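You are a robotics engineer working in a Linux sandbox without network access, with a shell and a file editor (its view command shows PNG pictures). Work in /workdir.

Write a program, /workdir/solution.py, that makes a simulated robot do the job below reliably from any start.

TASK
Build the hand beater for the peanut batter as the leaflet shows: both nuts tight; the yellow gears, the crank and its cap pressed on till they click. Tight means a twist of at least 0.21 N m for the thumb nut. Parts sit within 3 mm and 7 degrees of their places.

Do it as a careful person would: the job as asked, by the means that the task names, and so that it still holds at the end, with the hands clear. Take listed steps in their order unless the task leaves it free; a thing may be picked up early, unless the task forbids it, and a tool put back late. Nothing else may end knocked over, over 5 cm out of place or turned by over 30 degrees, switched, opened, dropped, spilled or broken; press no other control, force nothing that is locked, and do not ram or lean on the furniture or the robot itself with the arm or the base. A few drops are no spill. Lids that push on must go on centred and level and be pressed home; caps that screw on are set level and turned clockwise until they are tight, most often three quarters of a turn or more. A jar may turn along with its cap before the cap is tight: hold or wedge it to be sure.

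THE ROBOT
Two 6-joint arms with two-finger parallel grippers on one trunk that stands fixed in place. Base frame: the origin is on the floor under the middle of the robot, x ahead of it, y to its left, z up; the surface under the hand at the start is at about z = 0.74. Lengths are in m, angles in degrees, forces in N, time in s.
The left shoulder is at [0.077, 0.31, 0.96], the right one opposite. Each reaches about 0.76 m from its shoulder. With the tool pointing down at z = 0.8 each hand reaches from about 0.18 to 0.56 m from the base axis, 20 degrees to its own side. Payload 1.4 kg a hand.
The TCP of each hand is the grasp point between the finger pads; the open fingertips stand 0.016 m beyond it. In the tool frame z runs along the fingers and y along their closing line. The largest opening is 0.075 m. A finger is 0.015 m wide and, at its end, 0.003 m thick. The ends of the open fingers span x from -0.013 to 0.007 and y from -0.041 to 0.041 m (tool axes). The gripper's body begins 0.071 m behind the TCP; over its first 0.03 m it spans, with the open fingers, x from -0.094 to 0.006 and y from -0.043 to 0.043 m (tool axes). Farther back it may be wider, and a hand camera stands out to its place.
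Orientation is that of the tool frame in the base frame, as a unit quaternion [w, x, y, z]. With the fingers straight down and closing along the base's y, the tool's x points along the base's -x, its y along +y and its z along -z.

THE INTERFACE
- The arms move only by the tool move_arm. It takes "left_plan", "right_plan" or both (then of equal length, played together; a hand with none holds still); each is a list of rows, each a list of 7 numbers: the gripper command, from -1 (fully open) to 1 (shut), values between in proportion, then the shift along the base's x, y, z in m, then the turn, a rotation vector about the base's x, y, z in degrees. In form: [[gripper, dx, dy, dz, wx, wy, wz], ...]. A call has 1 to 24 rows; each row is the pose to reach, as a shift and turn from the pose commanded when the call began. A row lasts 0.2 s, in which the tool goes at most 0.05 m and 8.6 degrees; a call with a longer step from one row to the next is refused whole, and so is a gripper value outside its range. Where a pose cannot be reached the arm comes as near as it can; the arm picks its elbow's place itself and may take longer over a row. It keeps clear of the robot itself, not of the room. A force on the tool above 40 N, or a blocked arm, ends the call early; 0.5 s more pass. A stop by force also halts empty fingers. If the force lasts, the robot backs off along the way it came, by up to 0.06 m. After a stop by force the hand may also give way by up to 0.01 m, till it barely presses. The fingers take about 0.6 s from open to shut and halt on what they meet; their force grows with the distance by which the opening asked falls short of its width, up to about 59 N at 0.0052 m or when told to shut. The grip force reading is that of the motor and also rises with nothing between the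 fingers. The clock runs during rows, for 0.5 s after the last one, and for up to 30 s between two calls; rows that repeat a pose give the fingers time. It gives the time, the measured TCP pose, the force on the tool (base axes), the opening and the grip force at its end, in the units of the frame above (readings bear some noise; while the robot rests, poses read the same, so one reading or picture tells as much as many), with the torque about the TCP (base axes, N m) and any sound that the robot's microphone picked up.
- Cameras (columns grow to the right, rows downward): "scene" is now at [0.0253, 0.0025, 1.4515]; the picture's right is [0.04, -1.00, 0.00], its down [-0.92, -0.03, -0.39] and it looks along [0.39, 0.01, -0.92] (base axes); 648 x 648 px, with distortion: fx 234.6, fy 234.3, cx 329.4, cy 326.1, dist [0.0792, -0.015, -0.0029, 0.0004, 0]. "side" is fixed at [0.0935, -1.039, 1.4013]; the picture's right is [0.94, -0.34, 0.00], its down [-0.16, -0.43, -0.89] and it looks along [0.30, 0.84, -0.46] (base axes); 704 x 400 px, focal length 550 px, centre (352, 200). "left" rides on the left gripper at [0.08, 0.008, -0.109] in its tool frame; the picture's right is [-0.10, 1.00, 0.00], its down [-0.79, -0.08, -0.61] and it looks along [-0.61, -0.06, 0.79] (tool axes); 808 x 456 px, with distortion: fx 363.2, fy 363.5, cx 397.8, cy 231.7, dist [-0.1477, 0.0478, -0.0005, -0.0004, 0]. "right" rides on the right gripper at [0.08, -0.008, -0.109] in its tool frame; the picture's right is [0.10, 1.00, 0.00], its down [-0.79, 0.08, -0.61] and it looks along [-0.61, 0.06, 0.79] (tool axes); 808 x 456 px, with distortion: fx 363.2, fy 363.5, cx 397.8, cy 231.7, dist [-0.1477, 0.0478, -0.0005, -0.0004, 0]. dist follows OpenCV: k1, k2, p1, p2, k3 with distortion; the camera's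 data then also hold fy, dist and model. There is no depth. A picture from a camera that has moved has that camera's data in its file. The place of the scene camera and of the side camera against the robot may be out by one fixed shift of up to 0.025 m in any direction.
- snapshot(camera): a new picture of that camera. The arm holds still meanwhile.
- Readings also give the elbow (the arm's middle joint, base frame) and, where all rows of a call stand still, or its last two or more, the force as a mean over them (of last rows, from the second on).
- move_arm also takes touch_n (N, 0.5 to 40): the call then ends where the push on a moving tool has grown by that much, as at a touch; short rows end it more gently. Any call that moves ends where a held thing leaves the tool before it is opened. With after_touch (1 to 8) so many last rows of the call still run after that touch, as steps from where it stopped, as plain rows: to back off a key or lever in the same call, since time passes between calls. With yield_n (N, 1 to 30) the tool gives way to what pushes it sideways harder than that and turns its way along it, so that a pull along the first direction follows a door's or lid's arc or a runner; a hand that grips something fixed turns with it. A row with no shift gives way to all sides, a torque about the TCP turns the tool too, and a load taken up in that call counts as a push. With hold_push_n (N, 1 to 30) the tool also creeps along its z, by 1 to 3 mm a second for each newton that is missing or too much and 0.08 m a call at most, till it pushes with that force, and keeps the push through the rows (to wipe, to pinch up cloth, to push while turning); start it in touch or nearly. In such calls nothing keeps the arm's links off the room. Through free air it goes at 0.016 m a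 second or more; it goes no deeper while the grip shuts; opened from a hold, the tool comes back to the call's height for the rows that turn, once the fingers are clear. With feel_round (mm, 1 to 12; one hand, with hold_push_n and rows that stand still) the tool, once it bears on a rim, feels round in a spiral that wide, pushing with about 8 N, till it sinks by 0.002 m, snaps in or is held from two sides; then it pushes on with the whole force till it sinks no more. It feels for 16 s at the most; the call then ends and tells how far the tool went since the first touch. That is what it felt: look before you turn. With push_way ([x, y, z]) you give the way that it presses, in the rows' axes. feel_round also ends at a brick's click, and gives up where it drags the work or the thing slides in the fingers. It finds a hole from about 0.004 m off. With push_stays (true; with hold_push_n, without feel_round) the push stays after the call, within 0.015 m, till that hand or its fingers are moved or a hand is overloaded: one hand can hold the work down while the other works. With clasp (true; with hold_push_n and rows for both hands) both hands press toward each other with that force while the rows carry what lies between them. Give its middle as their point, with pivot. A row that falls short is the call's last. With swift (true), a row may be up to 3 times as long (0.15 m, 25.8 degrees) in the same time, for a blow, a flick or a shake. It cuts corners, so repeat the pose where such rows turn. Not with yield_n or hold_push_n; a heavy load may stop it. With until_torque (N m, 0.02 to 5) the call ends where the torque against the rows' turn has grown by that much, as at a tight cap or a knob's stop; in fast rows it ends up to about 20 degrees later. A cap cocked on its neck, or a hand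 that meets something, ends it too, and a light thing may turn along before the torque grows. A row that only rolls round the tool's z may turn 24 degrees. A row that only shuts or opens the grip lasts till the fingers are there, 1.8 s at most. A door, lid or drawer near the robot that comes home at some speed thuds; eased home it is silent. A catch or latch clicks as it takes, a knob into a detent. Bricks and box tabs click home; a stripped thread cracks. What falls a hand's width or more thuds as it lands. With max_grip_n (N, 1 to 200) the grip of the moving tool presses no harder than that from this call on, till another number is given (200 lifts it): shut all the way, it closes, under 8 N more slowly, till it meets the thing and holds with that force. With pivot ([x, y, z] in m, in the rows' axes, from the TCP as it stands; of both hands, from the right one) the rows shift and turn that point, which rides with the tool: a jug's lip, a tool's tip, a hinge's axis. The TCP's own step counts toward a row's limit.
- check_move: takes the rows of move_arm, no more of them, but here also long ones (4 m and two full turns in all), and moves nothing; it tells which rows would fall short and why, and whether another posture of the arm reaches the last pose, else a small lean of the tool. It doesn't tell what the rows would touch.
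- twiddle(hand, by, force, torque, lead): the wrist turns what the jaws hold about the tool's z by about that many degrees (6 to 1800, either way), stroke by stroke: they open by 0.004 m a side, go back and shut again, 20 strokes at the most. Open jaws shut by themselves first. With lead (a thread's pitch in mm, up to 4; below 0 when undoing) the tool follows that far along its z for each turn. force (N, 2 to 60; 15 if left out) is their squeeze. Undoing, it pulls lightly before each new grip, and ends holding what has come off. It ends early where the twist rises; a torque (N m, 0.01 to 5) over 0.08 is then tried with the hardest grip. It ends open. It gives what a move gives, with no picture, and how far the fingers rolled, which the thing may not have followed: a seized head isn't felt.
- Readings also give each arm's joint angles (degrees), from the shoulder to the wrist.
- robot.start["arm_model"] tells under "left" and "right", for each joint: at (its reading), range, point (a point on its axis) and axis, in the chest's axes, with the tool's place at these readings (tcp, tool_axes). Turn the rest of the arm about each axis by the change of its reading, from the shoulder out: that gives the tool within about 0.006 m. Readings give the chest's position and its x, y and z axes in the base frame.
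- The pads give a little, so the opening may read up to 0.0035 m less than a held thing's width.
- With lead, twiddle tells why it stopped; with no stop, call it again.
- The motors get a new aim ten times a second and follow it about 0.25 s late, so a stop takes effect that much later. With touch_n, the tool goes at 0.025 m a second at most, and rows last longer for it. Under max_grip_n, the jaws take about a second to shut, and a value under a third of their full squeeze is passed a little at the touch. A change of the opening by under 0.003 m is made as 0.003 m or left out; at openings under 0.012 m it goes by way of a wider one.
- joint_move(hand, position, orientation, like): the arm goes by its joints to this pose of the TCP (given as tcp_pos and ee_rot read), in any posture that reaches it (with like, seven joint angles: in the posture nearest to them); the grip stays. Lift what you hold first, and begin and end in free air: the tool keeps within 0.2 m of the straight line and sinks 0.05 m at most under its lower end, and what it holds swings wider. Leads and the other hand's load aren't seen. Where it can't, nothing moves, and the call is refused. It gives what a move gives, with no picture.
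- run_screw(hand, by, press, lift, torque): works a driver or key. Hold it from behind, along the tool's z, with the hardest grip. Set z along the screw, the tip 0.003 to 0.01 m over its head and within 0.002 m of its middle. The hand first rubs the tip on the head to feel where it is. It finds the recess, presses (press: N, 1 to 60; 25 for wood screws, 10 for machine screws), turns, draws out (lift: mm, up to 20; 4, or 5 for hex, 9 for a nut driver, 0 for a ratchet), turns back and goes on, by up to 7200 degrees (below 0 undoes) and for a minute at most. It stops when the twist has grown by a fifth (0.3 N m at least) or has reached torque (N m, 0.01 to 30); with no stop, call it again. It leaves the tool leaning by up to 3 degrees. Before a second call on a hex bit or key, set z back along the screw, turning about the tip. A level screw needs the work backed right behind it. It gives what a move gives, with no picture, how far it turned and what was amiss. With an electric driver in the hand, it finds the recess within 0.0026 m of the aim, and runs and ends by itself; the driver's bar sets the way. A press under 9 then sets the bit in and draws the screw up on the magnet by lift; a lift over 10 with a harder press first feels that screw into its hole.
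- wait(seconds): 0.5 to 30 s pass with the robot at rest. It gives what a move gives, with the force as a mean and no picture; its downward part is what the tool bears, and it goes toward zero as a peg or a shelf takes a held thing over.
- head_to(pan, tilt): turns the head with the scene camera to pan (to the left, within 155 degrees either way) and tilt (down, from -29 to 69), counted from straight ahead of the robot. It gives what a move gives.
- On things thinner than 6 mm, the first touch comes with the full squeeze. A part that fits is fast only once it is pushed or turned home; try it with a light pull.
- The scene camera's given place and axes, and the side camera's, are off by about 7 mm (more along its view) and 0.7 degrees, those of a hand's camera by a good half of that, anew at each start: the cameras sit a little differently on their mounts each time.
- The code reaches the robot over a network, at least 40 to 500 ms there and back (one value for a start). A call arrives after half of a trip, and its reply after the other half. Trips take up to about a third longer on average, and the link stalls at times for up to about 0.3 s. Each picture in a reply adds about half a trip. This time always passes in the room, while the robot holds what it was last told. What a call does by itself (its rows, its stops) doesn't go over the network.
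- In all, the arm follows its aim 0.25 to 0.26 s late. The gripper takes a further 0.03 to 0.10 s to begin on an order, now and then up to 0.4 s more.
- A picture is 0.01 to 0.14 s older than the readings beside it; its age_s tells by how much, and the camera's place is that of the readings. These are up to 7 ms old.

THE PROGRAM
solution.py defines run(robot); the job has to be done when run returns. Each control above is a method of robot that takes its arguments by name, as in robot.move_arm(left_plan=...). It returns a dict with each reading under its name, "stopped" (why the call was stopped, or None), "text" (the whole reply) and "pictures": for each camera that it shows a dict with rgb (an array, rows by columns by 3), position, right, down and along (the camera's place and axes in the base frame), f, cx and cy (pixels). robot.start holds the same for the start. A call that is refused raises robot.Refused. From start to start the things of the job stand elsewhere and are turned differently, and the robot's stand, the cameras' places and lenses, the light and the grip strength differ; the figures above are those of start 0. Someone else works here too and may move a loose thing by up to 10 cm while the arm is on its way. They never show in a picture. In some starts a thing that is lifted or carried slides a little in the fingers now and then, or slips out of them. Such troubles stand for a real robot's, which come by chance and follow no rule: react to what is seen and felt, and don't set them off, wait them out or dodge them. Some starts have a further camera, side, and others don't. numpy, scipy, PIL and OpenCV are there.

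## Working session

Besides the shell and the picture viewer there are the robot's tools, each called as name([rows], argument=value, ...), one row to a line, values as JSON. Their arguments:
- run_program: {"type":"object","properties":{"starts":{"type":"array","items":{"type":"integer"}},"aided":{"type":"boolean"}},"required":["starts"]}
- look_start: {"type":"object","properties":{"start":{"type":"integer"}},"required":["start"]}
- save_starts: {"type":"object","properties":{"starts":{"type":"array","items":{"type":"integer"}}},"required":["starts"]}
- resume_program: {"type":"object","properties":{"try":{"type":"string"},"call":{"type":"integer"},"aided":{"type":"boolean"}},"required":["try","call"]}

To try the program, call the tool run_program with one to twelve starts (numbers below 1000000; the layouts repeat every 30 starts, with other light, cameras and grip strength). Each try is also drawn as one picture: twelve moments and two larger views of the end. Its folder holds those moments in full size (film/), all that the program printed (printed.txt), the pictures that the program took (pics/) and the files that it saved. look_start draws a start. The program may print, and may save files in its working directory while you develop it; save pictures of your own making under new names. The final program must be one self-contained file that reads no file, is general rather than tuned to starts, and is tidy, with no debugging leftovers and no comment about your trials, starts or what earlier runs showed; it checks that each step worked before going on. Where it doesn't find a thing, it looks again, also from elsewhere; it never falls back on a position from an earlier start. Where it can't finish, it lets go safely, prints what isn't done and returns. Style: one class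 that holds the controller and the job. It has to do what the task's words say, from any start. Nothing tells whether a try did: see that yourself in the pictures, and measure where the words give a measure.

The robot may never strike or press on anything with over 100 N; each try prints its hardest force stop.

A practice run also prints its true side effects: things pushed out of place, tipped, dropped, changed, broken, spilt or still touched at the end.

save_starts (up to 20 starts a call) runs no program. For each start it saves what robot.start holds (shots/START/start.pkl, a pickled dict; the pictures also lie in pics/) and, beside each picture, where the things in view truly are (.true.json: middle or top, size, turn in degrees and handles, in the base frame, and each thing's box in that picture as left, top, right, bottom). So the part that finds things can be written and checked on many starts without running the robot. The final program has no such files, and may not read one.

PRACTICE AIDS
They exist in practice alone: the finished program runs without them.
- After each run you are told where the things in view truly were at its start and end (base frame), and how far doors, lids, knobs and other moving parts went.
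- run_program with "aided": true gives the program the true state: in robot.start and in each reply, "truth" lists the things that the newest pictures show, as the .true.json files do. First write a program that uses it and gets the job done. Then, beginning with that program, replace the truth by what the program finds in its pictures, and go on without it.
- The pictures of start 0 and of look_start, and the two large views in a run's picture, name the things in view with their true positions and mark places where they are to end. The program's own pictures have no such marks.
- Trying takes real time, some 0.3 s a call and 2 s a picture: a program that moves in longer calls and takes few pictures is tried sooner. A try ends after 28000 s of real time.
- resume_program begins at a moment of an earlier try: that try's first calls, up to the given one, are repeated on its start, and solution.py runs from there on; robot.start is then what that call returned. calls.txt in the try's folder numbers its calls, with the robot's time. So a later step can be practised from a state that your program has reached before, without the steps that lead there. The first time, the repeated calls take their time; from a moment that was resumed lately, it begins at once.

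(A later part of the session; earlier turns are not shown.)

```bash
cd /workdir; grep -E "shove|free .* bowl|Setback" runs/034_start211/out.txt | cut -c1-170 | head -30; sed -n 1,45p runs/034_start211/out.txt | cut -c1-200
```

```text
   shove left -14.999999999999998 25.0 1.0653720973671408 [0.84 0.55 0.  ]
  >685 free 0.61 bowl [-0.1 2.1 -0.8 -0.3 -0.0 1.3] true-est [0.8 -0.3 -0.0] yaw -67.0/-122 tilt 0 z [12 72] 
Setback: out of place: bowl
   shove left -29.999999999999996 25.0 1.0663741770435624 [-0.8   0.61  0.  ]
  >703 free 0.59 bowl [-0.2 2.0 -0.7 -0.5 0.8 1.1] true-est [0.4 -1.3 -0.2] yaw -67.0/-122 tilt 0 z [12 72] 
Setback: out of place: bowl
   shove left -29.999999999999996 25.0 1.0667080580428518 [-0.83  0.56  0.  ]
  >721 free 0.59 bowl [-0.2 1.7 -0.7 -0.5 0.8 0.1] true-est [0.2 -0.9 -0.2] yaw -67.0/-123 tilt 0 z [12 72] 
Setback: out of place: bowl
   shove left -29.999999999999996 25.0 1.0667190741692807 [-0.83  0.56  0.  ]
  >736 free 0.59 bowl [-0.2 1.5 -0.6 -0.5 0.8 -0.7] true-est [0.2 -0.6 -0.2] yaw -66.0/-124 tilt 0 z [12 72] 
  >805 free 0.72 bowl [0.5 2.5 -0.9 0.4 -0.1 -0.6] true-est [0.1 -1.2 -0.0] yaw -66.0/-123 tilt 0 z [12 72] 
  >1112 free 0.59 bowl [0.7 2.7 -1.1 1.2 -0.8 -0.9] true-est [0.7 -0.8 0.2] yaw -67.0/-124 tilt 0 z [12 72] 
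Setback: out of place: bowl
   shove left -105.0 25.00000000000003 1.0271723572785216 [0.63 0.77 0.  ]
  >1129 free 0.59 bowl [1.9 1.0 -0.6 -0.1 -0.9 -1.5] true-est [-0.0 -1.0 -0.3] yaw -68.0/-125 tilt 0 z [12 72] 
Setback: out of place: bowl
   shove left -59.99999999999999 25.0 1.6791890192651677 [0.89 0.45 0.  ]
  >1141 free 0.57 bowl [1.4 1.0 -1.0 0.9 -0.2 -0.3] true-est [-0.1 -0.4 0.1] yaw -68.0/-123 tilt 0 z [12 72] 
  >1180 free 0.54 bowl [2.6 1.0 -0.3 -0.4 -2.9 -0.0] true-est [0.0 -0.9 -0.5] yaw -68.0/-123 tilt 0 z [12 72] 
Setback: out of place: bowl
   shove left -45.0 25.0 1.7445700726840576 [0.93 0.36 0.  ]
  >1193 free 0.60 bowl [1.2 -0.1 -1.0 -1.0 -0.9 -0.1] true-est [0.3 -1.3 0.0] yaw -68.0/-123 tilt 0 z [12 72] 
restored /workdir/ck/668_14108.0_396.1_98.5_858.9_434.1_-56.2_927.4.pkl [14108.    396.1    98.6   859.    434.2   -56.1   927.3]
   #669 l 2r d[0.0 0.0 0.0 0.0 0.0 0.0] z859.0 F[0 0 -1] T[-0.04 0.02 0.00] o15.8/0 lag[-2.9 0.9 -3.3 0.1 0.6 -0.1]  
   shove left -14.999999999999998 25.0 1.0653720973671408 [0.84 0.55 0.  ]
   watch 75 0.27
   #670 r 4r d[8.8 34.6 -17.6 -0.3 -0.3 -0.6] z913.5 F[-3 -4 0] T[-0.01 0.15 0.15] o74.9/0 lag[0.7 -0.1 3.5 0.1 -0.2 0.3] {'swift': False} 
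   #671 l 13r d[144.1 21.6 -7.5 -0.4 -0.1 14.9] z859.0 F[-7 1 0] T[-0.03 0.00 -0.03] o0.0/40 lag[-0.1 -1.0 4.2 0.0 -0.0 -0.4] {'swift': False} 
   #672 fit right 0.56/0.56 sta53 dec60 sle51 whi25 yel44
   #673 fit left 0.54/0.54 sta53 tra27 dec45 whi11 yel55
   #674 l 11r d[-8.9 -5.3 -33.5 -0.2 0.4 0.4] z819.6 F[3 -1 0] T[0.01 0.03 -0.01] o0.0/40 lag[-0.9 1.7 -1.6 -0.0 0.4 -0.1] {'swift': False} 
   #675 fit left 0.48/0.48 sta57 tra26 dec53 whi15 yel52
   #676 l 2r d[-3.1 -3.8 1.5 0.0 -0.0 -0.2] z818.7 F[4 -0 -0] T[-0.07 0.06 -0.03] o0.0/40 lag[0.2 2.8 -3.9 0.1 0.4 0.2] {'swift': False} 
   #677 l 2r d[-0.7 -0.7 1.5 -0.0 0.0 -0.1] z819.5 F[-2 2 -1] T[0.00 -0.03 0.06] o0.0/40 lag[0.1 3.5 -4.6 0.1 0.4 0.2] {'swift': False} 
   #678 l 2r d[-0.4 -0.7 1.1 -0.0 0.0 -0.1] z820.0 F[-0 1 -1] T[0.04 -0.07 0.00] o0.0/40 lag[0.4 3.9 -5.2 0.3 0.3 0.3] {'swift': False} 
   #679 l 2r d[-0.4 -0.6 0.9 -0.1 0.0 -0.1] z821.0 F[1 -0 -2] T[0.03 -0.03 -0.02] o0.0/40 lag[0.7 4.0 -5.2 0.4 0.3 0.4] {'swift': False} 
   #680 l 2r d[-0.4 -0.4 0.5 -0.1 0.0 -0.1] z821.3 F[1 1 -1] T[0.00 -0.02 -0.04] o0.0/40 lag[0.9 4.1 -5.4 0.5 0.3 0.3] {'swift': False} 
   #681 l 2r d[-0.3 -0.3 0.4 -0.1 0.0 -0.0] z821.4 F[1 0 -2] T[-0.01 0.02 -0.01] o0.0/40 lag[1.2 4.4 -5.7 0.6 0.3 0.4] {'swift': False} 
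   #682 l 2r d[-0.3 -0.3 0.4 -0.1 0.0 -0.0] z821.4 F[2 -0 -1] T[0.00 -0.06 -0.01] o0.0/40 lag[1.4 4.6 -6.1 0.7 0.3 0.4] {'swift': False} 
   #683 l 6r d[8.1 5.7 40.5 -0.0 -0.0 -0.0] z861.6 F[-1 -0 -1] T[0.00 -0.05 0.03] o0.0/40 lag[-2.4 1.0 -6.4 0.7 0.5 0.3] {'swift': False} 
   #684 fit left 0.56/0.56 sta53 tra27 dec45 bow65 whi6 yel59
   #685 fit right 0.54/0.54 sta54 dec59 bow56 sle52 whi29 yel43
   near bowl 2 0.61+0.05 [  0.65 130.     0.61 193.  ] [474.  81. 752.] 0 86 true-est [0.8 -0.3 -0.0] yaw -67.0/-122 tilt 0 z [
   near bowl 3 0.61+0.00 [  0.66 130.     0.61 191.  ] [474.  81. 752.] 0 94 true-est [0.8 -0.4 0.0] yaw -67.0/-121 tilt 0 z [1
   near bowl 5 0.61+0.00 [  0.66 131.     0.61 190.  ] [474.  81. 752.] 0 102 true-est [0.8 -0.4 0.0] yaw -67.0/-122 tilt 0 z [1
   near bowl 7 0.61+0.00 [  0.62 130.     0.63 183.  ] [474.  82. 752.] 1 38 true-est [0.5 -1.5 0.4] yaw -67.0/-112 tilt 0 z [1
   near bowl 8 0.60+0.00 [  0.65 131.     0.6  193.  ] [474.  81. 752.] 0 121 true-est [0.8 -0.4 0.0] yaw -67.0/-125 tilt 0 z [1
   near bowl 11 0.60+0.00 [  0.65 131.     0.6  190.  ] [474.  81. 752.] 0 128 true-est [0.9 -0.4 0.0] yaw -67.0/-122 tilt 0 z [1
   near bowl 12 0.64+0.00 [  0.69 131.     0.65 184.  ] [474.  82. 752.] 1 43 true-est [0.8 -1.2 0.0] yaw -67.0/-117 tilt 0 z [1
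   near bowl 14 0.60+0.00 [  0.65 131.     0.6  189.  ] [474.  81. 752.] 0 136 true-est [0.9 -0.4 0.1] yaw -67.0/-124 tilt 0 z [1
   near bowl 15 0.61+0.00 [  0.66 129.     0.61 191.  ] [474.  81. 752.] 1 111 true-est [1.0 -0.5 0.1] yaw -67.0/-125 tilt 0 z [1
   near bowl 16 0.62+0.00 [  0.66 130.     0.63 197.  ] [474.  81. 752.] 1 67 true-est [1.0 -0.9 0.1] yaw -67.0/-121 tilt 0 z [1
   near bowl 17 0.61+0.00 [  0.66 131.     0.61 192.  ] [474.  81. 752.] 0 83 true-est [1.0 -0.3 -0.1] yaw -67.0/-125 tilt 0 z [
   near bowl 18 0.44+0.00 [  0.27 129.     0.58 189.  ] [474.  85. 751.] 1 -13 true-est [0.4 -3.5 1.3] yaw -67.0/-138 tilt 0 z [1
   near bowl 20 0.40+0.00 [  0.64 134.     0.27 209.  ] [470.  81. 757.] 6 -19 true-est [2.2 1.2 -4.5] yaw -67.0/-125 tilt 0 z [1
   near bowl 23 0.39+0.00 [  0.65 136.     0.24 206.  ] [469.  81. 758.] 8 -21 true-est [2.5 1.0 -6.2] yaw -67.0/-125 tilt 0 z [1
   near bowl 26 0.40+0.00 [  0.66 136.     0.25 206.  ] [469.  81. 758.] 8 -21 true-est [2.5 1.0 -6.1] yaw -67.0/-125 tilt 0 z [1
   near bowl 28 0.48+0.00 [  0.58 130.     0.43 204.  ] [474.  82. 752.] 2 -140 true-est [1.2 -0.0 0.1] yaw -67.0/-133 tilt 0 z [1
   near bowl 29 0.62+0.00 [  0.65 133.     0.62 200.  ] [474.  81. 752.] 1 -5 true-est [0.6 -0.0 -0.2] yaw -67.0/-129 tilt 0 z [
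   near bowl 32 0.41+0.00 [  0.67 136.     0.26 210.  ] [470.  81. 757.] 6 -26 true-est [2.2 1.0 -4.9] yaw -67.0/-123 tilt 0 z [1
  >685 free 0.61 bowl [-0.1 2.1 -0.8 -0.3 -0.0 1.3] true-est [0.8 -0.3 -0.0] yaw -67.0/-122 tilt 0 z [12 72] 
Setback: out of place: bowl
== CK setback call 686 clock 1446.3 pics 5
   #687 l 2r d[0.0 0.0 0.0 0.0 0.0 0.0] z863.0 F[3 -1 -2] T[-0.01 0.02 0.05] o15.8/0 lag[-1.8 0.8 -4.9 0.5 0.4 -0.1]  
   shove left -29.999999999999996 25.0 1.0663741770435624 [-0.8   0.61  0.  ]
   watch 60 0.29
   #688 r 5r d[-35.6 -1.4 7.6 -0.1 0.3 -14.9] z917.0 F[1 1 1] T[0.03 0.05 -0.01] o74.9/0 lag[0.3 0.2 -0.6 -0.0 0.2 0.6] {'swift': False} 
```

```bash
cd /workdir; mkdir -p old/035; cp solution.py src/*.py old/035/; head -12 solution.py
```

```text
"""Builds the hand beater from its kit with two soft arms.

Every part is modelled as convex solids. Their outlines are fitted to the pictures of both hand cameras,
which tells where the parts are and how far the arms stray from their readings. One hand works while
the other one watches, and each step is checked by sight, sound or torque before the next begins.
"""
from functools import cache, partial
from itertools import cycle, product
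from types import SimpleNamespace as Rec

import cv2
import numpy as np
```

run_program(starts=[310,311,312,313,314,315,316,317,318,319,320,321])

```text
start 310: the program ran to its end; ended at 1199 s after 660 calls; force stops 0; side effects: none; picture: runs/035_start310/film.png
truly, at the start (base frame, m): beater stand middle [0.451, 0.059, 0.808], turned -90.0 degrees; beater bowl middle [0.372, 0.383, 0.778], turned -90.0 degrees; gear deck middle [0.558, -0.193, 0.771], turned -90.0 degrees; spacer sleeve middle [0.468, 0.279, 0.781], turned -90.0 degrees; beater whisk middle [0.558, 0.344, 0.795], turned -90.0 degrees; spacer sleeve middle [0.408, 0.278, 0.781], turned -90.0 degrees; beater whisk middle [0.558, 0.279, 0.795], turned -90.0 degrees; large gear middle [0.414, -0.129, 0.778], turned -90.0 degrees; gear bridge middle [0.483, -0.193, 0.767], turned -90.0 degrees; small gear middle [0.339, -0.119, 0.758], turned -90.0 degrees; thumb nut middle [0.34, -0.259, 0.755], turned -90.0 degrees; small gear middle [0.34, -0.189, 0.758], turned -90.0 degrees; thumb nut middle [0.341, -0.319, 0.755], turned -90.0 degrees; beater crank middle [0.415, -0.237, 0.767], turned -90.0 degrees; hub cap middle [0.416, -0.319, 0.755], turned -90.0 degrees; gear tray middle [0.45, -0.214, 0.749], turned -90.0 degrees
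truly, at the end (base frame, m): beater stand middle [0.451, 0.059, 0.808], turned -90.0 degrees; beater bowl middle [0.451, 0.06, 0.782], turned -134.0 degrees; gear deck middle [0.45, 0.059, 0.831], turned -90.0 degrees; spacer sleeve middle [0.451, 0.14, 0.785], turned -166.0 degrees; beater whisk middle [0.449, 0.021, 0.805], turned -120.0 degrees; spacer sleeve middle [0.45, -0.021, 0.785], turned -164.0 degrees; beater whisk middle [0.45, 0.097, 0.805], turned -104.0 degrees; large gear middle [0.45, 0.058, 0.857], turned -72.0 degrees; gear bridge middle [0.451, 0.059, 0.845], turned -90.0 degrees; small gear middle [0.45, 0.097, 0.846], turned -60.0 degrees; thumb nut middle [0.45, -0.021, 0.871], turned -77.0 degrees; small gear middle [0.449, 0.021, 0.846], turned -60.0 degrees; thumb nut middle [0.451, 0.139, 0.871], turned -65.0 degrees; beater crank middle [0.45, 0.034, 0.894], turned -91.0 degrees; hub cap middle [0.45, 0.058, 0.901], turned -45.0 degrees; whisk tray middle [0.435, 0.389, 0.778], turned -90.0 degrees
Setback: the whisk is not in the fingers
Setback: the whisk is not in the fingers
Setback: the whisk is not in the fingers
Setback: the nut is no longer where it was seen
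The beater is built.

start 311: the program ran to its end; ended at 1073 s after 566 calls; force stops 0; side effects: none; picture: runs/035_start311/film.png
truly, at the start (base frame, m): beater stand middle [0.488, 0.058, 0.808], turned -90.0 degrees; beater bowl middle [0.421, 0.383, 0.778], turned -89.0 degrees; gear deck middle [0.605, -0.19, 0.771], turned -90.0 degrees; spacer sleeve middle [0.517, 0.279, 0.781], turned -89.0 degrees; beater whisk middle [0.606, 0.346, 0.795], turned -89.0 degrees; spacer sleeve middle [0.457, 0.279, 0.781], turned -89.0 degrees; beater whisk middle [0.607, 0.281, 0.795], turned -89.0 degrees; large gear middle [0.462, -0.125, 0.778], turned -90.0 degrees; gear bridge middle [0.53, -0.19, 0.767], turned -90.0 degrees; small gear middle [0.387, -0.115, 0.758], turned -90.0 degrees; thumb nut middle [0.387, -0.255, 0.755], turned -90.0 degrees; small gear middle [0.387, -0.185, 0.758], turned -90.0 degrees; thumb nut middle [0.387, -0.315, 0.755], turned -90.0 degrees; beater crank middle [0.462, -0.233, 0.767], turned -90.0 degrees; hub cap middle [0.462, -0.315, 0.755], turned -90.0 degrees; gear tray middle [0.497, -0.21, 0.749], turned -90.0 degrees
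truly, at the end (base frame, m): beater stand middle [0.487, 0.056, 0.808], turned -90.0 degrees; beater bowl middle [0.488, 0.058, 0.782], turned -133.0 degrees; gear deck middle [0.487, 0.055, 0.831], turned -90.0 degrees; spacer sleeve middle [0.488, 0.136, 0.785], turned -165.0 degrees; beater whisk middle [0.486, 0.019, 0.805], turned 171.0 degrees; spacer sleeve middle [0.487, -0.024, 0.785], turned -150.0 degrees; beater whisk middle [0.487, 0.093, 0.805], turned -121.0 degrees; large gear middle [0.487, 0.055, 0.857], turned -72.0 degrees; gear bridge middle [0.488, 0.055, 0.845], turned -90.0 degrees; small gear middle [0.486, 0.019, 0.846], turned -91.0 degrees; thumb nut middle [0.487, 0.136, 0.871], turned -62.0 degrees; small gear middle [0.487, 0.093, 0.846], turned -61.0 degrees; thumb nut middle [0.487, -0.024, 0.871], turned -92.0 degrees; beater crank middle [0.486, 0.031, 0.894], turned -91.0 degrees; hub cap middle [0.487, 0.054, 0.901], turned -45.0 degrees; whisk tray middle [0.495, 0.379, 0.778], turned -89.0 degrees
The beater is built.

start 312: the program ran to its end; ended at 1208 s after 623 calls; force stops 0; side effects: none; picture: runs/035_start312/film.png
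truly, at the start (base frame, m): beater stand middle [0.491, 0.046, 0.808], turned -94.0 degrees; beater bowl middle [0.415, 0.321, 0.778], turned -85.0 degrees; gear deck middle [0.605, -0.24, 0.771], turned -90.0 degrees; spacer sleeve middle [0.518, 0.224, 0.781], turned -85.0 degrees; beater whisk middle [0.603, 0.296, 0.795], turned -85.0 degrees; spacer sleeve middle [0.459, 0.219, 0.781], turned -85.0 degrees; beater whisk middle [0.608, 0.231, 0.795], turned -85.0 degrees; large gear middle [0.462, -0.175, 0.778], turned -90.0 degrees; gear bridge middle [0.53, -0.24, 0.767], turned -90.0 degrees; small gear middle [0.387, -0.165, 0.758], turned -90.0 degrees; thumb nut middle [0.387, -0.305, 0.755], turned -90.0 degrees; small gear middle [0.387, -0.235, 0.758], turned -90.0 degrees; thumb nut middle [0.387, -0.365, 0.755], turned -90.0 degrees; beater crank middle [0.462, -0.283, 0.767], turned -90.0 degrees; hub cap middle [0.462, -0.365, 0.755], turned -90.0 degrees; gear tray middle [0.497, -0.26, 0.749], turned -90.0 degrees
truly, at the end (base frame, m): beater stand middle [0.491, 0.046, 0.808], turned -94.0 degrees; beater bowl middle [0.491, 0.046, 0.782], turned -127.0 degrees; gear deck middle [0.49, 0.045, 0.831], turned -94.0 degrees; spacer sleeve middle [0.497, 0.125, 0.785], turned -85.0 degrees; beater whisk middle [0.488, 0.008, 0.805], turned -110.0 degrees; spacer sleeve middle [0.484, -0.034, 0.785], turned -132.0 degrees; beater whisk middle [0.494, 0.083, 0.805], turned -118.0 degrees; large gear middle [0.49, 0.045, 0.857], turned -56.0 degrees; gear bridge middle [0.491, 0.045, 0.845], turned -94.0 degrees; small gear middle [0.488, 0.008, 0.846], turned -64.0 degrees; thumb nut middle [0.497, 0.125, 0.871], turned -70.0 degrees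; small gear middle [0.494, 0.083, 0.846], turned -69.0 degrees; thumb nut middle [0.485, -0.034, 0.871], turned -87.0 degrees; beater crank middle [0.488, 0.021, 0.894], turned -95.0 degrees; hub cap middle [0.49, 0.044, 0.9], turned -45.0 degrees; whisk tray middle [0.49, 0.322, 0.778], turned -85.0 degrees
Setback: the bridge is not in the fingers
The beater is built.

start 313: the program ran to its end; ended at 1146 s after 584 calls; force stops 0; side effects: none; picture: runs/035_start313/film.png
truly, at the start (base frame, m): beater stand middle [0.478, 0.005, 0.808], turned -86.0 degrees; beater bowl middle [0.41, 0.33, 0.778], turned -86.0 degrees; gear deck middle [0.605, -0.24, 0.771], turned -90.0 degrees; spacer sleeve middle [0.512, 0.232, 0.781], turned -86.0 degrees; beater whisk middle [0.597, 0.303, 0.795], turned -86.0 degrees; spacer sleeve middle [0.452, 0.228, 0.781], turned -86.0 degrees; beater whisk middle [0.602, 0.238, 0.795], turned -86.0 degrees; large gear middle [0.462, -0.175, 0.778], turned -90.0 degrees; gear bridge middle [0.53, -0.24, 0.767], turned -90.0 degrees; small gear middle [0.387, -0.165, 0.758], turned -90.0 degrees; thumb nut middle [0.387, -0.305, 0.755], turned -90.0 degrees; small gear middle [0.387, -0.235, 0.758], turned -90.0 degrees; thumb nut middle [0.387, -0.365, 0.755], turned -90.0 degrees; beater crank middle [0.462, -0.283, 0.767], turned -90.0 degrees; hub cap middle [0.462, -0.365, 0.755], turned -90.0 degrees; whisk tray middle [0.485, 0.33, 0.778], turned -86.0 degrees
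truly, at the end (base frame, m): beater stand middle [0.478, 0.004, 0.808], turned -87.0 degrees; beater bowl middle [0.477, 0.004, 0.782], turned -129.0 degrees; gear deck middle [0.477, 0.004, 0.831], turned -87.0 degrees; spacer sleeve middle [0.473, 0.084, 0.785], turned -146.0 degrees; beater whisk middle [0.479, -0.034, 0.805], turned -131.0 degrees; spacer sleeve middle [0.482, -0.075, 0.785], turned -130.0 degrees; beater whisk middle [0.475, 0.041, 0.805], turned -118.0 degrees; large gear middle [0.478, 0.003, 0.857], turned -68.0 degrees; gear bridge middle [0.478, 0.004, 0.845], turned -87.0 degrees; small gear middle [0.479, -0.034, 0.846], turned -87.0 degrees; thumb nut middle [0.473, 0.084, 0.871], turned -65.0 degrees; small gear middle [0.475, 0.041, 0.846], turned -56.0 degrees; thumb nut middle [0.482, -0.076, 0.871], turned -90.0 degrees; beater crank middle [0.479, -0.02, 0.894], turned -86.0 degrees; hub cap middle [0.478, 0.003, 0.9], turned -60.0 degrees; whisk tray middle [0.485, 0.33, 0.778], turned -86.0 degrees
Setback: the nut is no longer where it was seen
The beater is built.

start 314: the program ran to its end; ended at 1364 s after 593 calls; force stops 0; side effects: none; picture: runs/035_start314/film.png
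truly, at the start (base frame, m): beater stand middle [0.463, 0.057, 0.808], turned -90.0 degrees; beater bowl middle [0.361, 0.335, 0.778], turned -83.0 degrees; gear deck middle [0.551, -0.193, 0.771], turned -91.0 degrees; spacer sleeve middle [0.468, 0.242, 0.781], turned -83.0 degrees; beater whisk middle [0.549, 0.317, 0.795], turned -83.0 degrees; spacer sleeve middle [0.408, 0.235, 0.781], turned -83.0 degrees; beater whisk middle [0.557, 0.252, 0.795], turned -83.0 degrees; large gear middle [0.409, -0.126, 0.778], turned -91.0 degrees; gear bridge middle [0.476, -0.192, 0.767], turned -91.0 degrees; small gear middle [0.334, -0.115, 0.758], turned -91.0 degrees; thumb nut middle [0.333, -0.255, 0.755], turned -91.0 degrees; small gear middle [0.333, -0.185, 0.758], turned -91.0 degrees; thumb nut middle [0.332, -0.315, 0.755], turned -91.0 degrees; beater crank middle [0.408, -0.234, 0.767], turned -91.0 degrees; hub cap middle [0.407, -0.316, 0.755], turned -91.0 degrees; whisk tray middle [0.436, 0.339, 0.778], turned -83.0 degrees
truly, at the end (base frame, m): beater stand middle [0.462, 0.057, 0.808], turned -90.0 degrees; beater bowl middle [0.462, 0.057, 0.782], turned -126.0 degrees; gear deck middle [0.462, 0.057, 0.831], turned -91.0 degrees; spacer sleeve middle [0.463, 0.137, 0.785], turned -159.0 degrees; beater whisk middle [0.461, 0.02, 0.805], turned -120.0 degrees; spacer sleeve middle [0.461, -0.023, 0.785], turned -128.0 degrees; beater whisk middle [0.462, 0.095, 0.805], turned -109.0 degrees; large gear middle [0.462, 0.057, 0.857], turned -71.0 degrees; gear bridge middle [0.462, 0.056, 0.845], turned -91.0 degrees; small gear middle [0.461, 0.02, 0.846], turned -95.0 degrees; thumb nut middle [0.461, -0.023, 0.871], turned -80.0 degrees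; small gear middle [0.462, 0.095, 0.846], turned -91.0 degrees; thumb nut middle [0.463, 0.137, 0.871], turned -79.0 degrees; beater crank middle [0.461, 0.033, 0.894], turned -91.0 degrees; hub cap middle [0.462, 0.056, 0.901], turned -45.0 degrees; whisk tray middle [0.436, 0.339, 0.778], turned -83.0 degrees
The beater is built.

start 315: the program ran to its end; ended at 1117 s after 606 calls; force stops 0; side effects: none; picture: runs/035_start315/film.png
truly, at the start (base frame, m): beater stand middle [0.495, 0.06, 0.808], turned -88.0 degrees; beater bowl middle [0.425, 0.352, 0.778], turned -89.0 degrees; gear deck middle [0.605, -0.19, 0.771], turned -90.0 degrees; spacer sleeve middle [0.522, 0.25, 0.781], turned -89.0 degrees; beater whisk middle [0.611, 0.317, 0.795], turned -89.0 degrees; spacer sleeve middle [0.462, 0.248, 0.781], turned -89.0 degrees; beater whisk middle [0.612, 0.252, 0.795], turned -89.0 degrees; large gear middle [0.462, -0.125, 0.778], turned -90.0 degrees; gear bridge middle [0.53, -0.19, 0.767], turned -90.0 degrees; small gear middle [0.387, -0.115, 0.758], turned -90.0 degrees; thumb nut middle [0.387, -0.255, 0.755], turned -90.0 degrees; small gear middle [0.387, -0.185, 0.758], turned -90.0 degrees; thumb nut middle [0.387, -0.315, 0.755], turned -90.0 degrees; beater crank middle [0.462, -0.233, 0.767], turned -90.0 degrees; hub cap middle [0.462, -0.315, 0.755], turned -90.0 degrees; gear tray middle [0.497, -0.21, 0.749], turned -90.0 degrees
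truly, at the end (base frame, m): beater stand middle [0.495, 0.06, 0.808], turned -89.0 degrees; beater bowl middle [0.495, 0.06, 0.782], turned -118.0 degrees; gear deck middle [0.494, 0.059, 0.831], turned -89.0 degrees; spacer sleeve middle [0.492, 0.14, 0.785], turned -163.0 degrees; beater whisk middle [0.496, 0.022, 0.805], turned -144.0 degrees; spacer sleeve middle [0.497, -0.019, 0.785], turned -163.0 degrees; beater whisk middle [0.493, 0.097, 0.805], turned -121.0 degrees; large gear middle [0.494, 0.059, 0.857], turned -69.0 degrees; gear bridge middle [0.495, 0.059, 0.845], turned -89.0 degrees; small gear middle [0.496, 0.022, 0.846], turned -88.0 degrees; thumb nut middle [0.497, -0.02, 0.871], turned -87.0 degrees; small gear middle [0.493, 0.097, 0.846], turned -58.0 degrees; thumb nut middle [0.493, 0.14, 0.871], turned -72.0 degrees; beater crank middle [0.495, 0.035, 0.894], turned -89.0 degrees; hub cap middle [0.494, 0.058, 0.9], turned -45.0 degrees; gear tray middle [0.497, -0.21, 0.749], turned -90.0 degrees
Setback: the whisk is no longer where it was seen
Setback: the bridge is no longer where it was seen
The beater is built.

start 316: the program ran to its end; ended at 1077 s after 593 calls; force stops 0; side effects: none; picture: runs/035_start316/film.png
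truly, at the start (base frame, m): beater stand middle [0.482, 0.011, 0.808], turned -90.0 degrees; beater bowl middle [0.417, 0.3, 0.778], turned -94.0 degrees; gear deck middle [0.605, -0.24, 0.771], turned -90.0 degrees; spacer sleeve middle [0.505, 0.189, 0.781], turned -94.0 degrees; beater whisk middle [0.599, 0.248, 0.795], turned -94.0 degrees; spacer sleeve middle [0.445, 0.193, 0.781], turned -94.0 degrees; beater whisk middle [0.595, 0.183, 0.795], turned -94.0 degrees; large gear middle [0.462, -0.175, 0.778], turned -90.0 degrees; gear bridge middle [0.53, -0.24, 0.767], turned -90.0 degrees; small gear middle [0.387, -0.165, 0.758], turned -90.0 degrees; thumb nut middle [0.387, -0.305, 0.755], turned -90.0 degrees; small gear middle [0.387, -0.235, 0.758], turned -90.0 degrees; thumb nut middle [0.387, -0.365, 0.755], turned -90.0 degrees; beater crank middle [0.462, -0.283, 0.767], turned -90.0 degrees; hub cap middle [0.462, -0.365, 0.755], turned -90.0 degrees; whisk tray middle [0.491, 0.29, 0.778], turned -94.0 degrees
truly, at the end (base frame, m): beater stand middle [0.482, 0.011, 0.808], turned -91.0 degrees; beater bowl middle [0.482, 0.011, 0.782], turned -123.0 degrees; gear deck middle [0.481, 0.01, 0.831], turned -91.0 degrees; spacer sleeve middle [0.482, 0.091, 0.785], turned -154.0 degrees; beater whisk middle [0.482, 0.048, 0.805], turned -126.0 degrees; spacer sleeve middle [0.481, -0.069, 0.785], turned -152.0 degrees; beater whisk middle [0.48, -0.028, 0.805], turned -123.0 degrees; large gear middle [0.481, 0.01, 0.857], turned -74.0 degrees; gear bridge middle [0.482, 0.01, 0.845], turned -91.0 degrees; small gear middle [0.482, 0.048, 0.846], turned -59.0 degrees; thumb nut middle [0.483, 0.091, 0.871], turned -70.0 degrees; small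 gear middle [0.48, -0.028, 0.846], turned -61.0 degrees; thumb nut middle [0.481, -0.069, 0.871], turned -40.0 degrees; beater crank middle [0.481, -0.014, 0.894], turned -91.0 degrees; hub cap middle [0.481, 0.009, 0.9], turned -60.0 degrees; whisk tray middle [0.491, 0.29, 0.778], turned -94.0 degrees
The beater is built.

start 317: the program ran to its end; ended at 1456 s after 634 calls; force stops 0; side effects: none; picture: runs/035_start317/film.png
truly, at the start (base frame, m): beater stand middle [0.507, 0.073, 0.808], turned -75.0 degrees; beater bowl middle [0.413, 0.375, 0.778], turned -91.0 degrees; gear deck middle [0.605, -0.19, 0.771], turned -90.0 degrees; spacer sleeve middle [0.507, 0.269, 0.781], turned -91.0 degrees; beater whisk middle [0.597, 0.333, 0.795], turned -91.0 degrees; spacer sleeve middle [0.447, 0.269, 0.781], turned -91.0 degrees; beater whisk middle [0.597, 0.268, 0.795], turned -91.0 degrees; large gear middle [0.462, -0.125, 0.778], turned -90.0 degrees; gear bridge middle [0.53, -0.19, 0.767], turned -90.0 degrees; small gear middle [0.387, -0.115, 0.758], turned -90.0 degrees; thumb nut middle [0.387, -0.255, 0.755], turned -90.0 degrees; small gear middle [0.387, -0.185, 0.758], turned -90.0 degrees; thumb nut middle [0.387, -0.315, 0.755], turned -90.0 degrees; beater crank middle [0.462, -0.233, 0.767], turned -90.0 degrees; hub cap middle [0.462, -0.315, 0.755], turned -90.0 degrees; whisk tray middle [0.487, 0.369, 0.778], turned -91.0 degrees
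truly, at the end (base frame, m): beater stand middle [0.507, 0.072, 0.808], turned -76.0 degrees; beater bowl middle [0.506, 0.073, 0.782], turned -120.0 degrees; gear deck middle [0.506, 0.073, 0.831], turned -76.0 degrees; spacer sleeve middle [0.487, 0.149, 0.785], turned -148.0 degrees; beater whisk middle [0.515, 0.035, 0.805], turned -119.0 degrees; spacer sleeve middle [0.526, -0.005, 0.785], turned -152.0 degrees; beater whisk middle [0.497, 0.109, 0.805], turned -104.0 degrees; large gear middle [0.507, 0.072, 0.857], turned -79.0 degrees; gear bridge middle [0.507, 0.072, 0.845], turned -76.0 degrees; small gear middle [0.515, 0.035, 0.846], turned -75.0 degrees; thumb nut middle [0.487, 0.15, 0.871], turned -65.0 degrees; small gear middle [0.497, 0.109, 0.846], turned -44.0 degrees; thumb nut middle [0.526, -0.005, 0.871], turned -91.0 degrees; beater crank middle [0.512, 0.049, 0.894], turned -75.0 degrees; hub cap middle [0.507, 0.071, 0.901], turned -45.0 degrees; whisk tray middle [0.487, 0.369, 0.778], turned -91.0 degrees
Setback: the crank is no longer where it was seen
The beater is built.

start 318: the program ran to its end; ended at 1350 s after 587 calls; force stops 0; side effects: none; picture: runs/035_start318/film.png
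truly, at the start (base frame, m): beater stand middle [0.499, 0.077, 0.808], turned -101.0 degrees; beater bowl middle [0.419, 0.368, 0.778], turned -92.0 degrees; gear deck middle [0.605, -0.19, 0.771], turned -90.0 degrees; spacer sleeve middle [0.511, 0.26, 0.781], turned -92.0 degrees; beater whisk middle [0.603, 0.322, 0.795], turned -92.0 degrees; spacer sleeve middle [0.451, 0.262, 0.781], turned -92.0 degrees; beater whisk middle [0.601, 0.257, 0.795], turned -92.0 degrees; large gear middle [0.462, -0.125, 0.778], turned -90.0 degrees; gear bridge middle [0.53, -0.19, 0.767], turned -90.0 degrees; small gear middle [0.387, -0.115, 0.758], turned -90.0 degrees; thumb nut middle [0.387, -0.255, 0.755], turned -90.0 degrees; small gear middle [0.387, -0.185, 0.758], turned -90.0 degrees; thumb nut middle [0.387, -0.315, 0.755], turned -90.0 degrees; beater crank middle [0.462, -0.233, 0.767], turned -90.0 degrees; hub cap middle [0.462, -0.315, 0.755], turned -90.0 degrees; whisk tray middle [0.494, 0.36, 0.778], turned -92.0 degrees
truly, at the end (base frame, m): beater stand middle [0.499, 0.076, 0.808], turned -101.0 degrees; beater bowl middle [0.499, 0.077, 0.782], turned -138.0 degrees; gear deck middle [0.499, 0.076, 0.831], turned -101.0 degrees; spacer sleeve middle [0.514, 0.155, 0.785], turned -108.0 degrees; beater whisk middle [0.491, 0.04, 0.805], turned -45.0 degrees; spacer sleeve middle [0.483, -0.002, 0.785], turned -150.0 degrees; beater whisk middle [0.505, 0.113, 0.805], turned -128.0 degrees; large gear middle [0.499, 0.075, 0.857], turned -81.0 degrees; gear bridge middle [0.499, 0.076, 0.845], turned -101.0 degrees; small gear middle [0.491, 0.04, 0.846], turned -70.0 degrees; thumb nut middle [0.484, -0.002, 0.871], turned -78.0 degrees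; small gear middle [0.505, 0.113, 0.846], turned -70.0 degrees; thumb nut middle [0.514, 0.155, 0.871], turned -68.0 degrees; beater crank middle [0.494, 0.052, 0.894], turned -102.0 degrees; hub cap middle [0.499, 0.075, 0.901], turned -45.0 degrees; whisk tray middle [0.493, 0.361, 0.778], turned -92.0 degrees
Setback: the whisk is no longer where it was seen
The beater is built.

start 319: the program ran to its end; ended at 1074 s after 586 calls; force stops 0; side effects: none; picture: runs/035_start319/film.png
truly, at the start (base frame, m): beater stand middle [0.473, 0.087, 0.808], turned -83.0 degrees; beater bowl middle [0.366, 0.375, 0.778], turned -87.0 degrees; gear deck middle [0.555, -0.19, 0.771], turned -90.0 degrees; spacer sleeve middle [0.466, 0.274, 0.781], turned -87.0 degrees; beater whisk middle [0.552, 0.343, 0.795], turned -87.0 degrees; spacer sleeve middle [0.406, 0.272, 0.781], turned -87.0 degrees; beater whisk middle [0.555, 0.279, 0.795], turned -87.0 degrees; large gear middle [0.412, -0.125, 0.778], turned -90.0 degrees; gear bridge middle [0.48, -0.19, 0.767], turned -90.0 degrees; small gear middle [0.337, -0.115, 0.758], turned -90.0 degrees; thumb nut middle [0.337, -0.255, 0.755], turned -90.0 degrees; small gear middle [0.337, -0.185, 0.758], turned -90.0 degrees; thumb nut middle [0.337, -0.315, 0.755], turned -90.0 degrees; beater crank middle [0.412, -0.233, 0.767], turned -90.0 degrees; hub cap middle [0.412, -0.315, 0.755], turned -90.0 degrees; whisk tray middle [0.441, 0.373, 0.778], turned -87.0 degrees
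truly, at the end (base frame, m): beater stand middle [0.472, 0.086, 0.808], turned -84.0 degrees; beater bowl middle [0.473, 0.087, 0.782], turned -109.0 degrees; gear deck middle [0.471, 0.085, 0.831], turned -84.0 degrees; spacer sleeve middle [0.463, 0.165, 0.785], turned -173.0 degrees; beater whisk middle [0.476, 0.049, 0.805], turned -117.0 degrees; spacer sleeve middle [0.48, 0.006, 0.785], turned -147.0 degrees; beater whisk middle [0.467, 0.122, 0.805], turned -100.0 degrees; large gear middle [0.472, 0.085, 0.857], turned -85.0 degrees; gear bridge middle [0.472, 0.086, 0.845], turned -84.0 degrees; small gear middle [0.476, 0.049, 0.846], turned -83.0 degrees; thumb nut middle [0.463, 0.165, 0.871], turned -68.0 degrees; small gear middle [0.467, 0.122, 0.846], turned -52.0 degrees; thumb nut middle [0.48, 0.006, 0.871], turned -81.0 degrees; beater crank middle [0.474, 0.061, 0.894], turned -85.0 degrees; hub cap middle [0.472, 0.084, 0.9], turned -45.0 degrees; whisk tray middle [0.441, 0.374, 0.778], turned -87.0 degrees
The beater is built.

start 320: the program ran to its end; ended at 1478 s after 635 calls; force stops 0; side effects: none; picture: runs/035_start320/film.png
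truly, at the start (base frame, m): beater stand middle [0.481, 0.066, 0.808], turned -92.0 degrees; beater bowl middle [0.412, 0.374, 0.778], turned -87.0 degrees; gear deck middle [0.605, -0.19, 0.771], turned -90.0 degrees; spacer sleeve middle [0.512, 0.274, 0.781], turned -87.0 degrees; beater whisk middle [0.598, 0.344, 0.795], turned -87.0 degrees; spacer sleeve middle [0.452, 0.271, 0.781], turned -87.0 degrees; beater whisk middle [0.602, 0.279, 0.795], turned -87.0 degrees; large gear middle [0.462, -0.125, 0.778], turned -90.0 degrees; gear bridge middle [0.53, -0.19, 0.767], turned -90.0 degrees; small gear middle [0.387, -0.115, 0.758], turned -90.0 degrees; thumb nut middle [0.387, -0.255, 0.755], turned -90.0 degrees; small gear middle [0.387, -0.185, 0.758], turned -90.0 degrees; thumb nut middle [0.387, -0.315, 0.755], turned -90.0 degrees; beater crank middle [0.462, -0.233, 0.767], turned -90.0 degrees; hub cap middle [0.462, -0.315, 0.755], turned -90.0 degrees; whisk tray middle [0.487, 0.373, 0.778], turned -87.0 degrees
truly, at the end (base frame, m): beater stand middle [0.48, 0.066, 0.808], turned -92.0 degrees; beater bowl middle [0.481, 0.066, 0.782], turned -128.0 degrees; gear deck middle [0.48, 0.065, 0.831], turned -93.0 degrees; spacer sleeve middle [0.485, 0.146, 0.785], turned -100.0 degrees; beater whisk middle [0.477, 0.028, 0.805], turned -98.0 degrees; spacer sleeve middle [0.477, -0.014, 0.785], turned -148.0 degrees; beater whisk middle [0.482, 0.104, 0.805], turned -114.0 degrees; large gear middle [0.48, 0.065, 0.857], turned -73.0 degrees; gear bridge middle [0.481, 0.066, 0.845], turned -93.0 degrees; small gear middle [0.482, 0.104, 0.846], turned -63.0 degrees; thumb nut middle [0.484, 0.146, 0.871], turned -69.0 degrees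; small gear middle [0.477, 0.028, 0.846], turned -63.0 degrees; thumb nut middle [0.477, -0.014, 0.871], turned -87.0 degrees; beater crank middle [0.479, 0.042, 0.894], turned -93.0 degrees; hub cap middle [0.48, 0.065, 0.9], turned -45.0 degrees; whisk tray middle [0.486, 0.373, 0.778], turned -87.0 degrees
Setback: the whisk is not in the fingers
The beater is built.

start 321: the program ran to its end; ended at 1142 s after 622 calls; force stops 0; side effects: none; picture: runs/035_start321/film.png
truly, at the start (base frame, m): beater stand middle [0.501, 0.05, 0.808], turned -88.0 degrees; beater bowl middle [0.417, 0.372, 0.778], turned -94.0 degrees; gear deck middle [0.605, -0.19, 0.771], turned -90.0 degrees; spacer sleeve middle [0.505, 0.261, 0.781], turned -94.0 degrees; beater whisk middle [0.599, 0.32, 0.795], turned -94.0 degrees; spacer sleeve middle [0.445, 0.265, 0.781], turned -94.0 degrees; beater whisk middle [0.595, 0.255, 0.795], turned -94.0 degrees; large gear middle [0.462, -0.125, 0.778], turned -90.0 degrees; gear bridge middle [0.53, -0.19, 0.767], turned -90.0 degrees; small gear middle [0.387, -0.115, 0.758], turned -90.0 degrees; thumb nut middle [0.387, -0.255, 0.755], turned -90.0 degrees; small gear middle [0.387, -0.185, 0.758], turned -90.0 degrees; thumb nut middle [0.387, -0.315, 0.755], turned -90.0 degrees; beater crank middle [0.462, -0.233, 0.767], turned -90.0 degrees; hub cap middle [0.462, -0.315, 0.755], turned -90.0 degrees; gear tray middle [0.497, -0.21, 0.749], turned -90.0 degrees
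truly, at the end (base frame, m): beater stand middle [0.501, 0.05, 0.808], turned -88.0 degrees; beater bowl middle [0.501, 0.051, 0.782], turned -124.0 degrees; gear deck middle [0.5, 0.05, 0.831], turned -88.0 degrees; spacer sleeve middle [0.498, 0.131, 0.785], turned -170.0 degrees; beater whisk middle [0.499, 0.088, 0.805], turned -120.0 degrees; spacer sleeve middle [0.503, -0.03, 0.785], turned -154.0 degrees; beater whisk middle [0.502, 0.012, 0.805], turned -129.0 degrees; large gear middle [0.501, 0.049, 0.857], turned -71.0 degrees; gear bridge middle [0.501, 0.05, 0.845], turned -88.0 degrees; small gear middle [0.499, 0.088, 0.846], turned -87.0 degrees; thumb nut middle [0.499, 0.13, 0.871], turned -65.0 degrees; small gear middle [0.502, 0.012, 0.846], turned -59.0 degrees; thumb nut middle [0.504, -0.03, 0.871], turned -88.0 degrees; beater crank middle [0.501, 0.026, 0.894], turned -89.0 degrees; hub cap middle [0.501, 0.049, 0.9], turned -60.0 degrees; whisk tray middle [0.491, 0.362, 0.778], turned -94.0 degrees
Setback: the bowl is no longer where it was seen
The beater is built.
```

View /workdir/runs/035_start310/film.png

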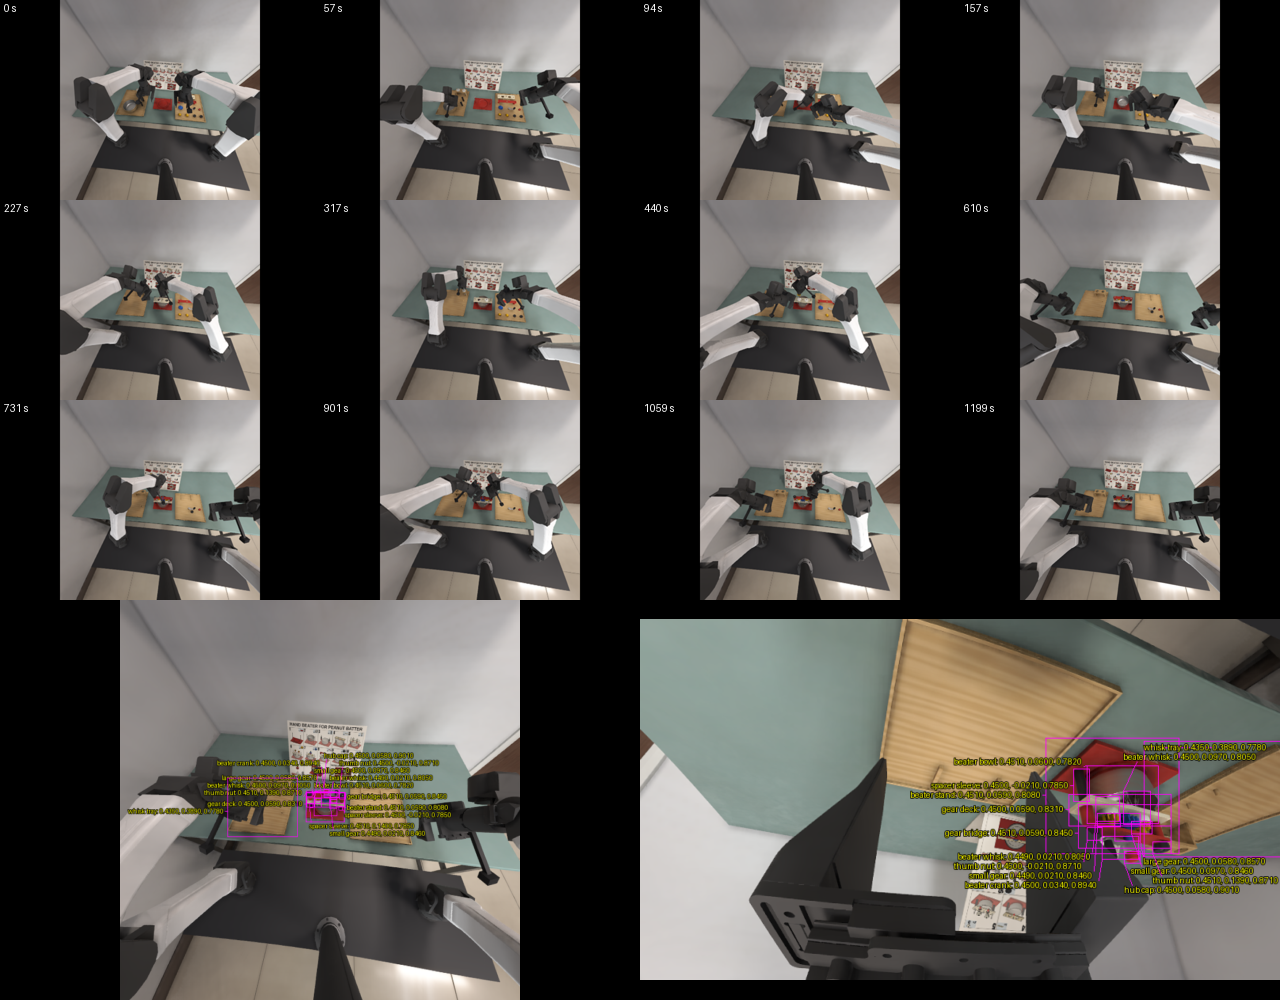

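```bash
cd /workdir; ls runs/035_start310 runs/035_start310/film; ls runs/035_start310/pics | wc -l; ls runs/035_start310/pics | head -8; sed -n 165,185p runs/035_start310/calls.txt | cut -c1-220
```

```text
runs/035_start310:
calls.txt
film
film.png
pics
printed.txt
solution.py

runs/035_start310/film:
00_0s.png
01_57s.png
02_94s.png
03_157s.png
04_227s.png
05_317s.png
06_440s.png
07_610s.png
08_731s.png
09_901s.png
10_1059s.png
11_1199s.png
378
000_left.json
000_left.png
000_right.json
000_right.png
000_scene.json
000_scene.png
000_side.json
000_side.png
165 287.3 s snapshot
166 289.2 s move_arm
167 290.2 s move_arm
168 291.3 s move_arm
169 292.3 s move_arm
170 293.4 s move_arm
171 294.5 s move_arm
172 295.5 s move_arm
173 295.7 s snapshot
174 297.6 s move_arm
175 298.6 s move_arm
176 299.7 s move_arm
177 300.8 s move_arm
178 301.8 s move_arm
179 302.9 s move_arm
180 303.9 s move_arm
181 305.2 s move_arm
182 306.4 s move_arm
183 309.9 s move_arm
184 310.1 s snapshot
185 311.9 s move_arm
```

```bash
cd /workdir; ls runs/035_start310/pics/*.png | xargs -n1 basename | sed -n 60,115p | tr '\n' ' '; echo; awk '$4=="snapshot"{n++; printf "%d:#%s@%s ", n,$1,$2}' runs/035_start310/calls.txt | cut -d' ' -f58-112
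```

```text
162_right.png 168_left.png 169_right.png 184_left.png 185_right.png 187_left.png 188_right.png 191_left.png 193_left.png 201_left.png 213_left.png 215_left.png 224_left.png 236_left.png 238_left.png 246_left.png 258_left.png 260_left.png 268_left.png 279_left.png 282_left.png 283_right.png 291_left.png 292_right.png 301_left.png 302_right.png 305_left.png 306_right.png 308_right.png 310_right.png 313_right.png 316_right.png 320_right.png 321_left.png 323_right.png 324_left.png 335_left.png 336_right.png 338_right.png 340_right.png 342_right.png 345_right.png 348_right.png 349_left.png 352_right.png 353_left.png 362_left.png 363_right.png 365_right.png 368_right.png 370_right.png 373_right.png 376_right.png 377_left.png 380_right.png 381_left.png 
58:#143@257.0 59:#157@274.8 60:#158@275.8 61:#160@278.9 62:#161@280.0 63:#163@285.2 64:#165@287.3 65:#173@295.7 66:#184@310.1 67:#186@312.1 68:#194@320.7 69:#205@334.6 70:#207@336.8 71:#215@345.1 72:#226@359.4 73:#228@361.4 74:#236@370.0 75:#246@382.8 76:#249@389.5 77:#250@390.5 78:#257@399.2 79:#258@400.2 80:#267@412.4 81:#268@413.5 82:#270@416.6 83:#271@417.7 84:#273@422.7 85:#275@425.1 86:#278@428.9 87:#281@432.8 88:#284@440.6 89:#285@441.3 90:#287@444.8 91:#288@445.5 92:#298@464.6 93:#299@465.5 94:#301@471.7 95:#303@474.2 96:#305@476.8 97:#308@480.8 98:#311@487.4 99:#312@488.2 100:#314@491.6 101:#315@492.5 102:#324@509.3 103:#325@510.3 104:#327@515.6 105:#329@518.3 106:#331@521.0 107:#334@525.2 108:#337@532.2 109:#338@533.1 110:#341@537.6 111:#342@538.9 112:#347@547.5
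```

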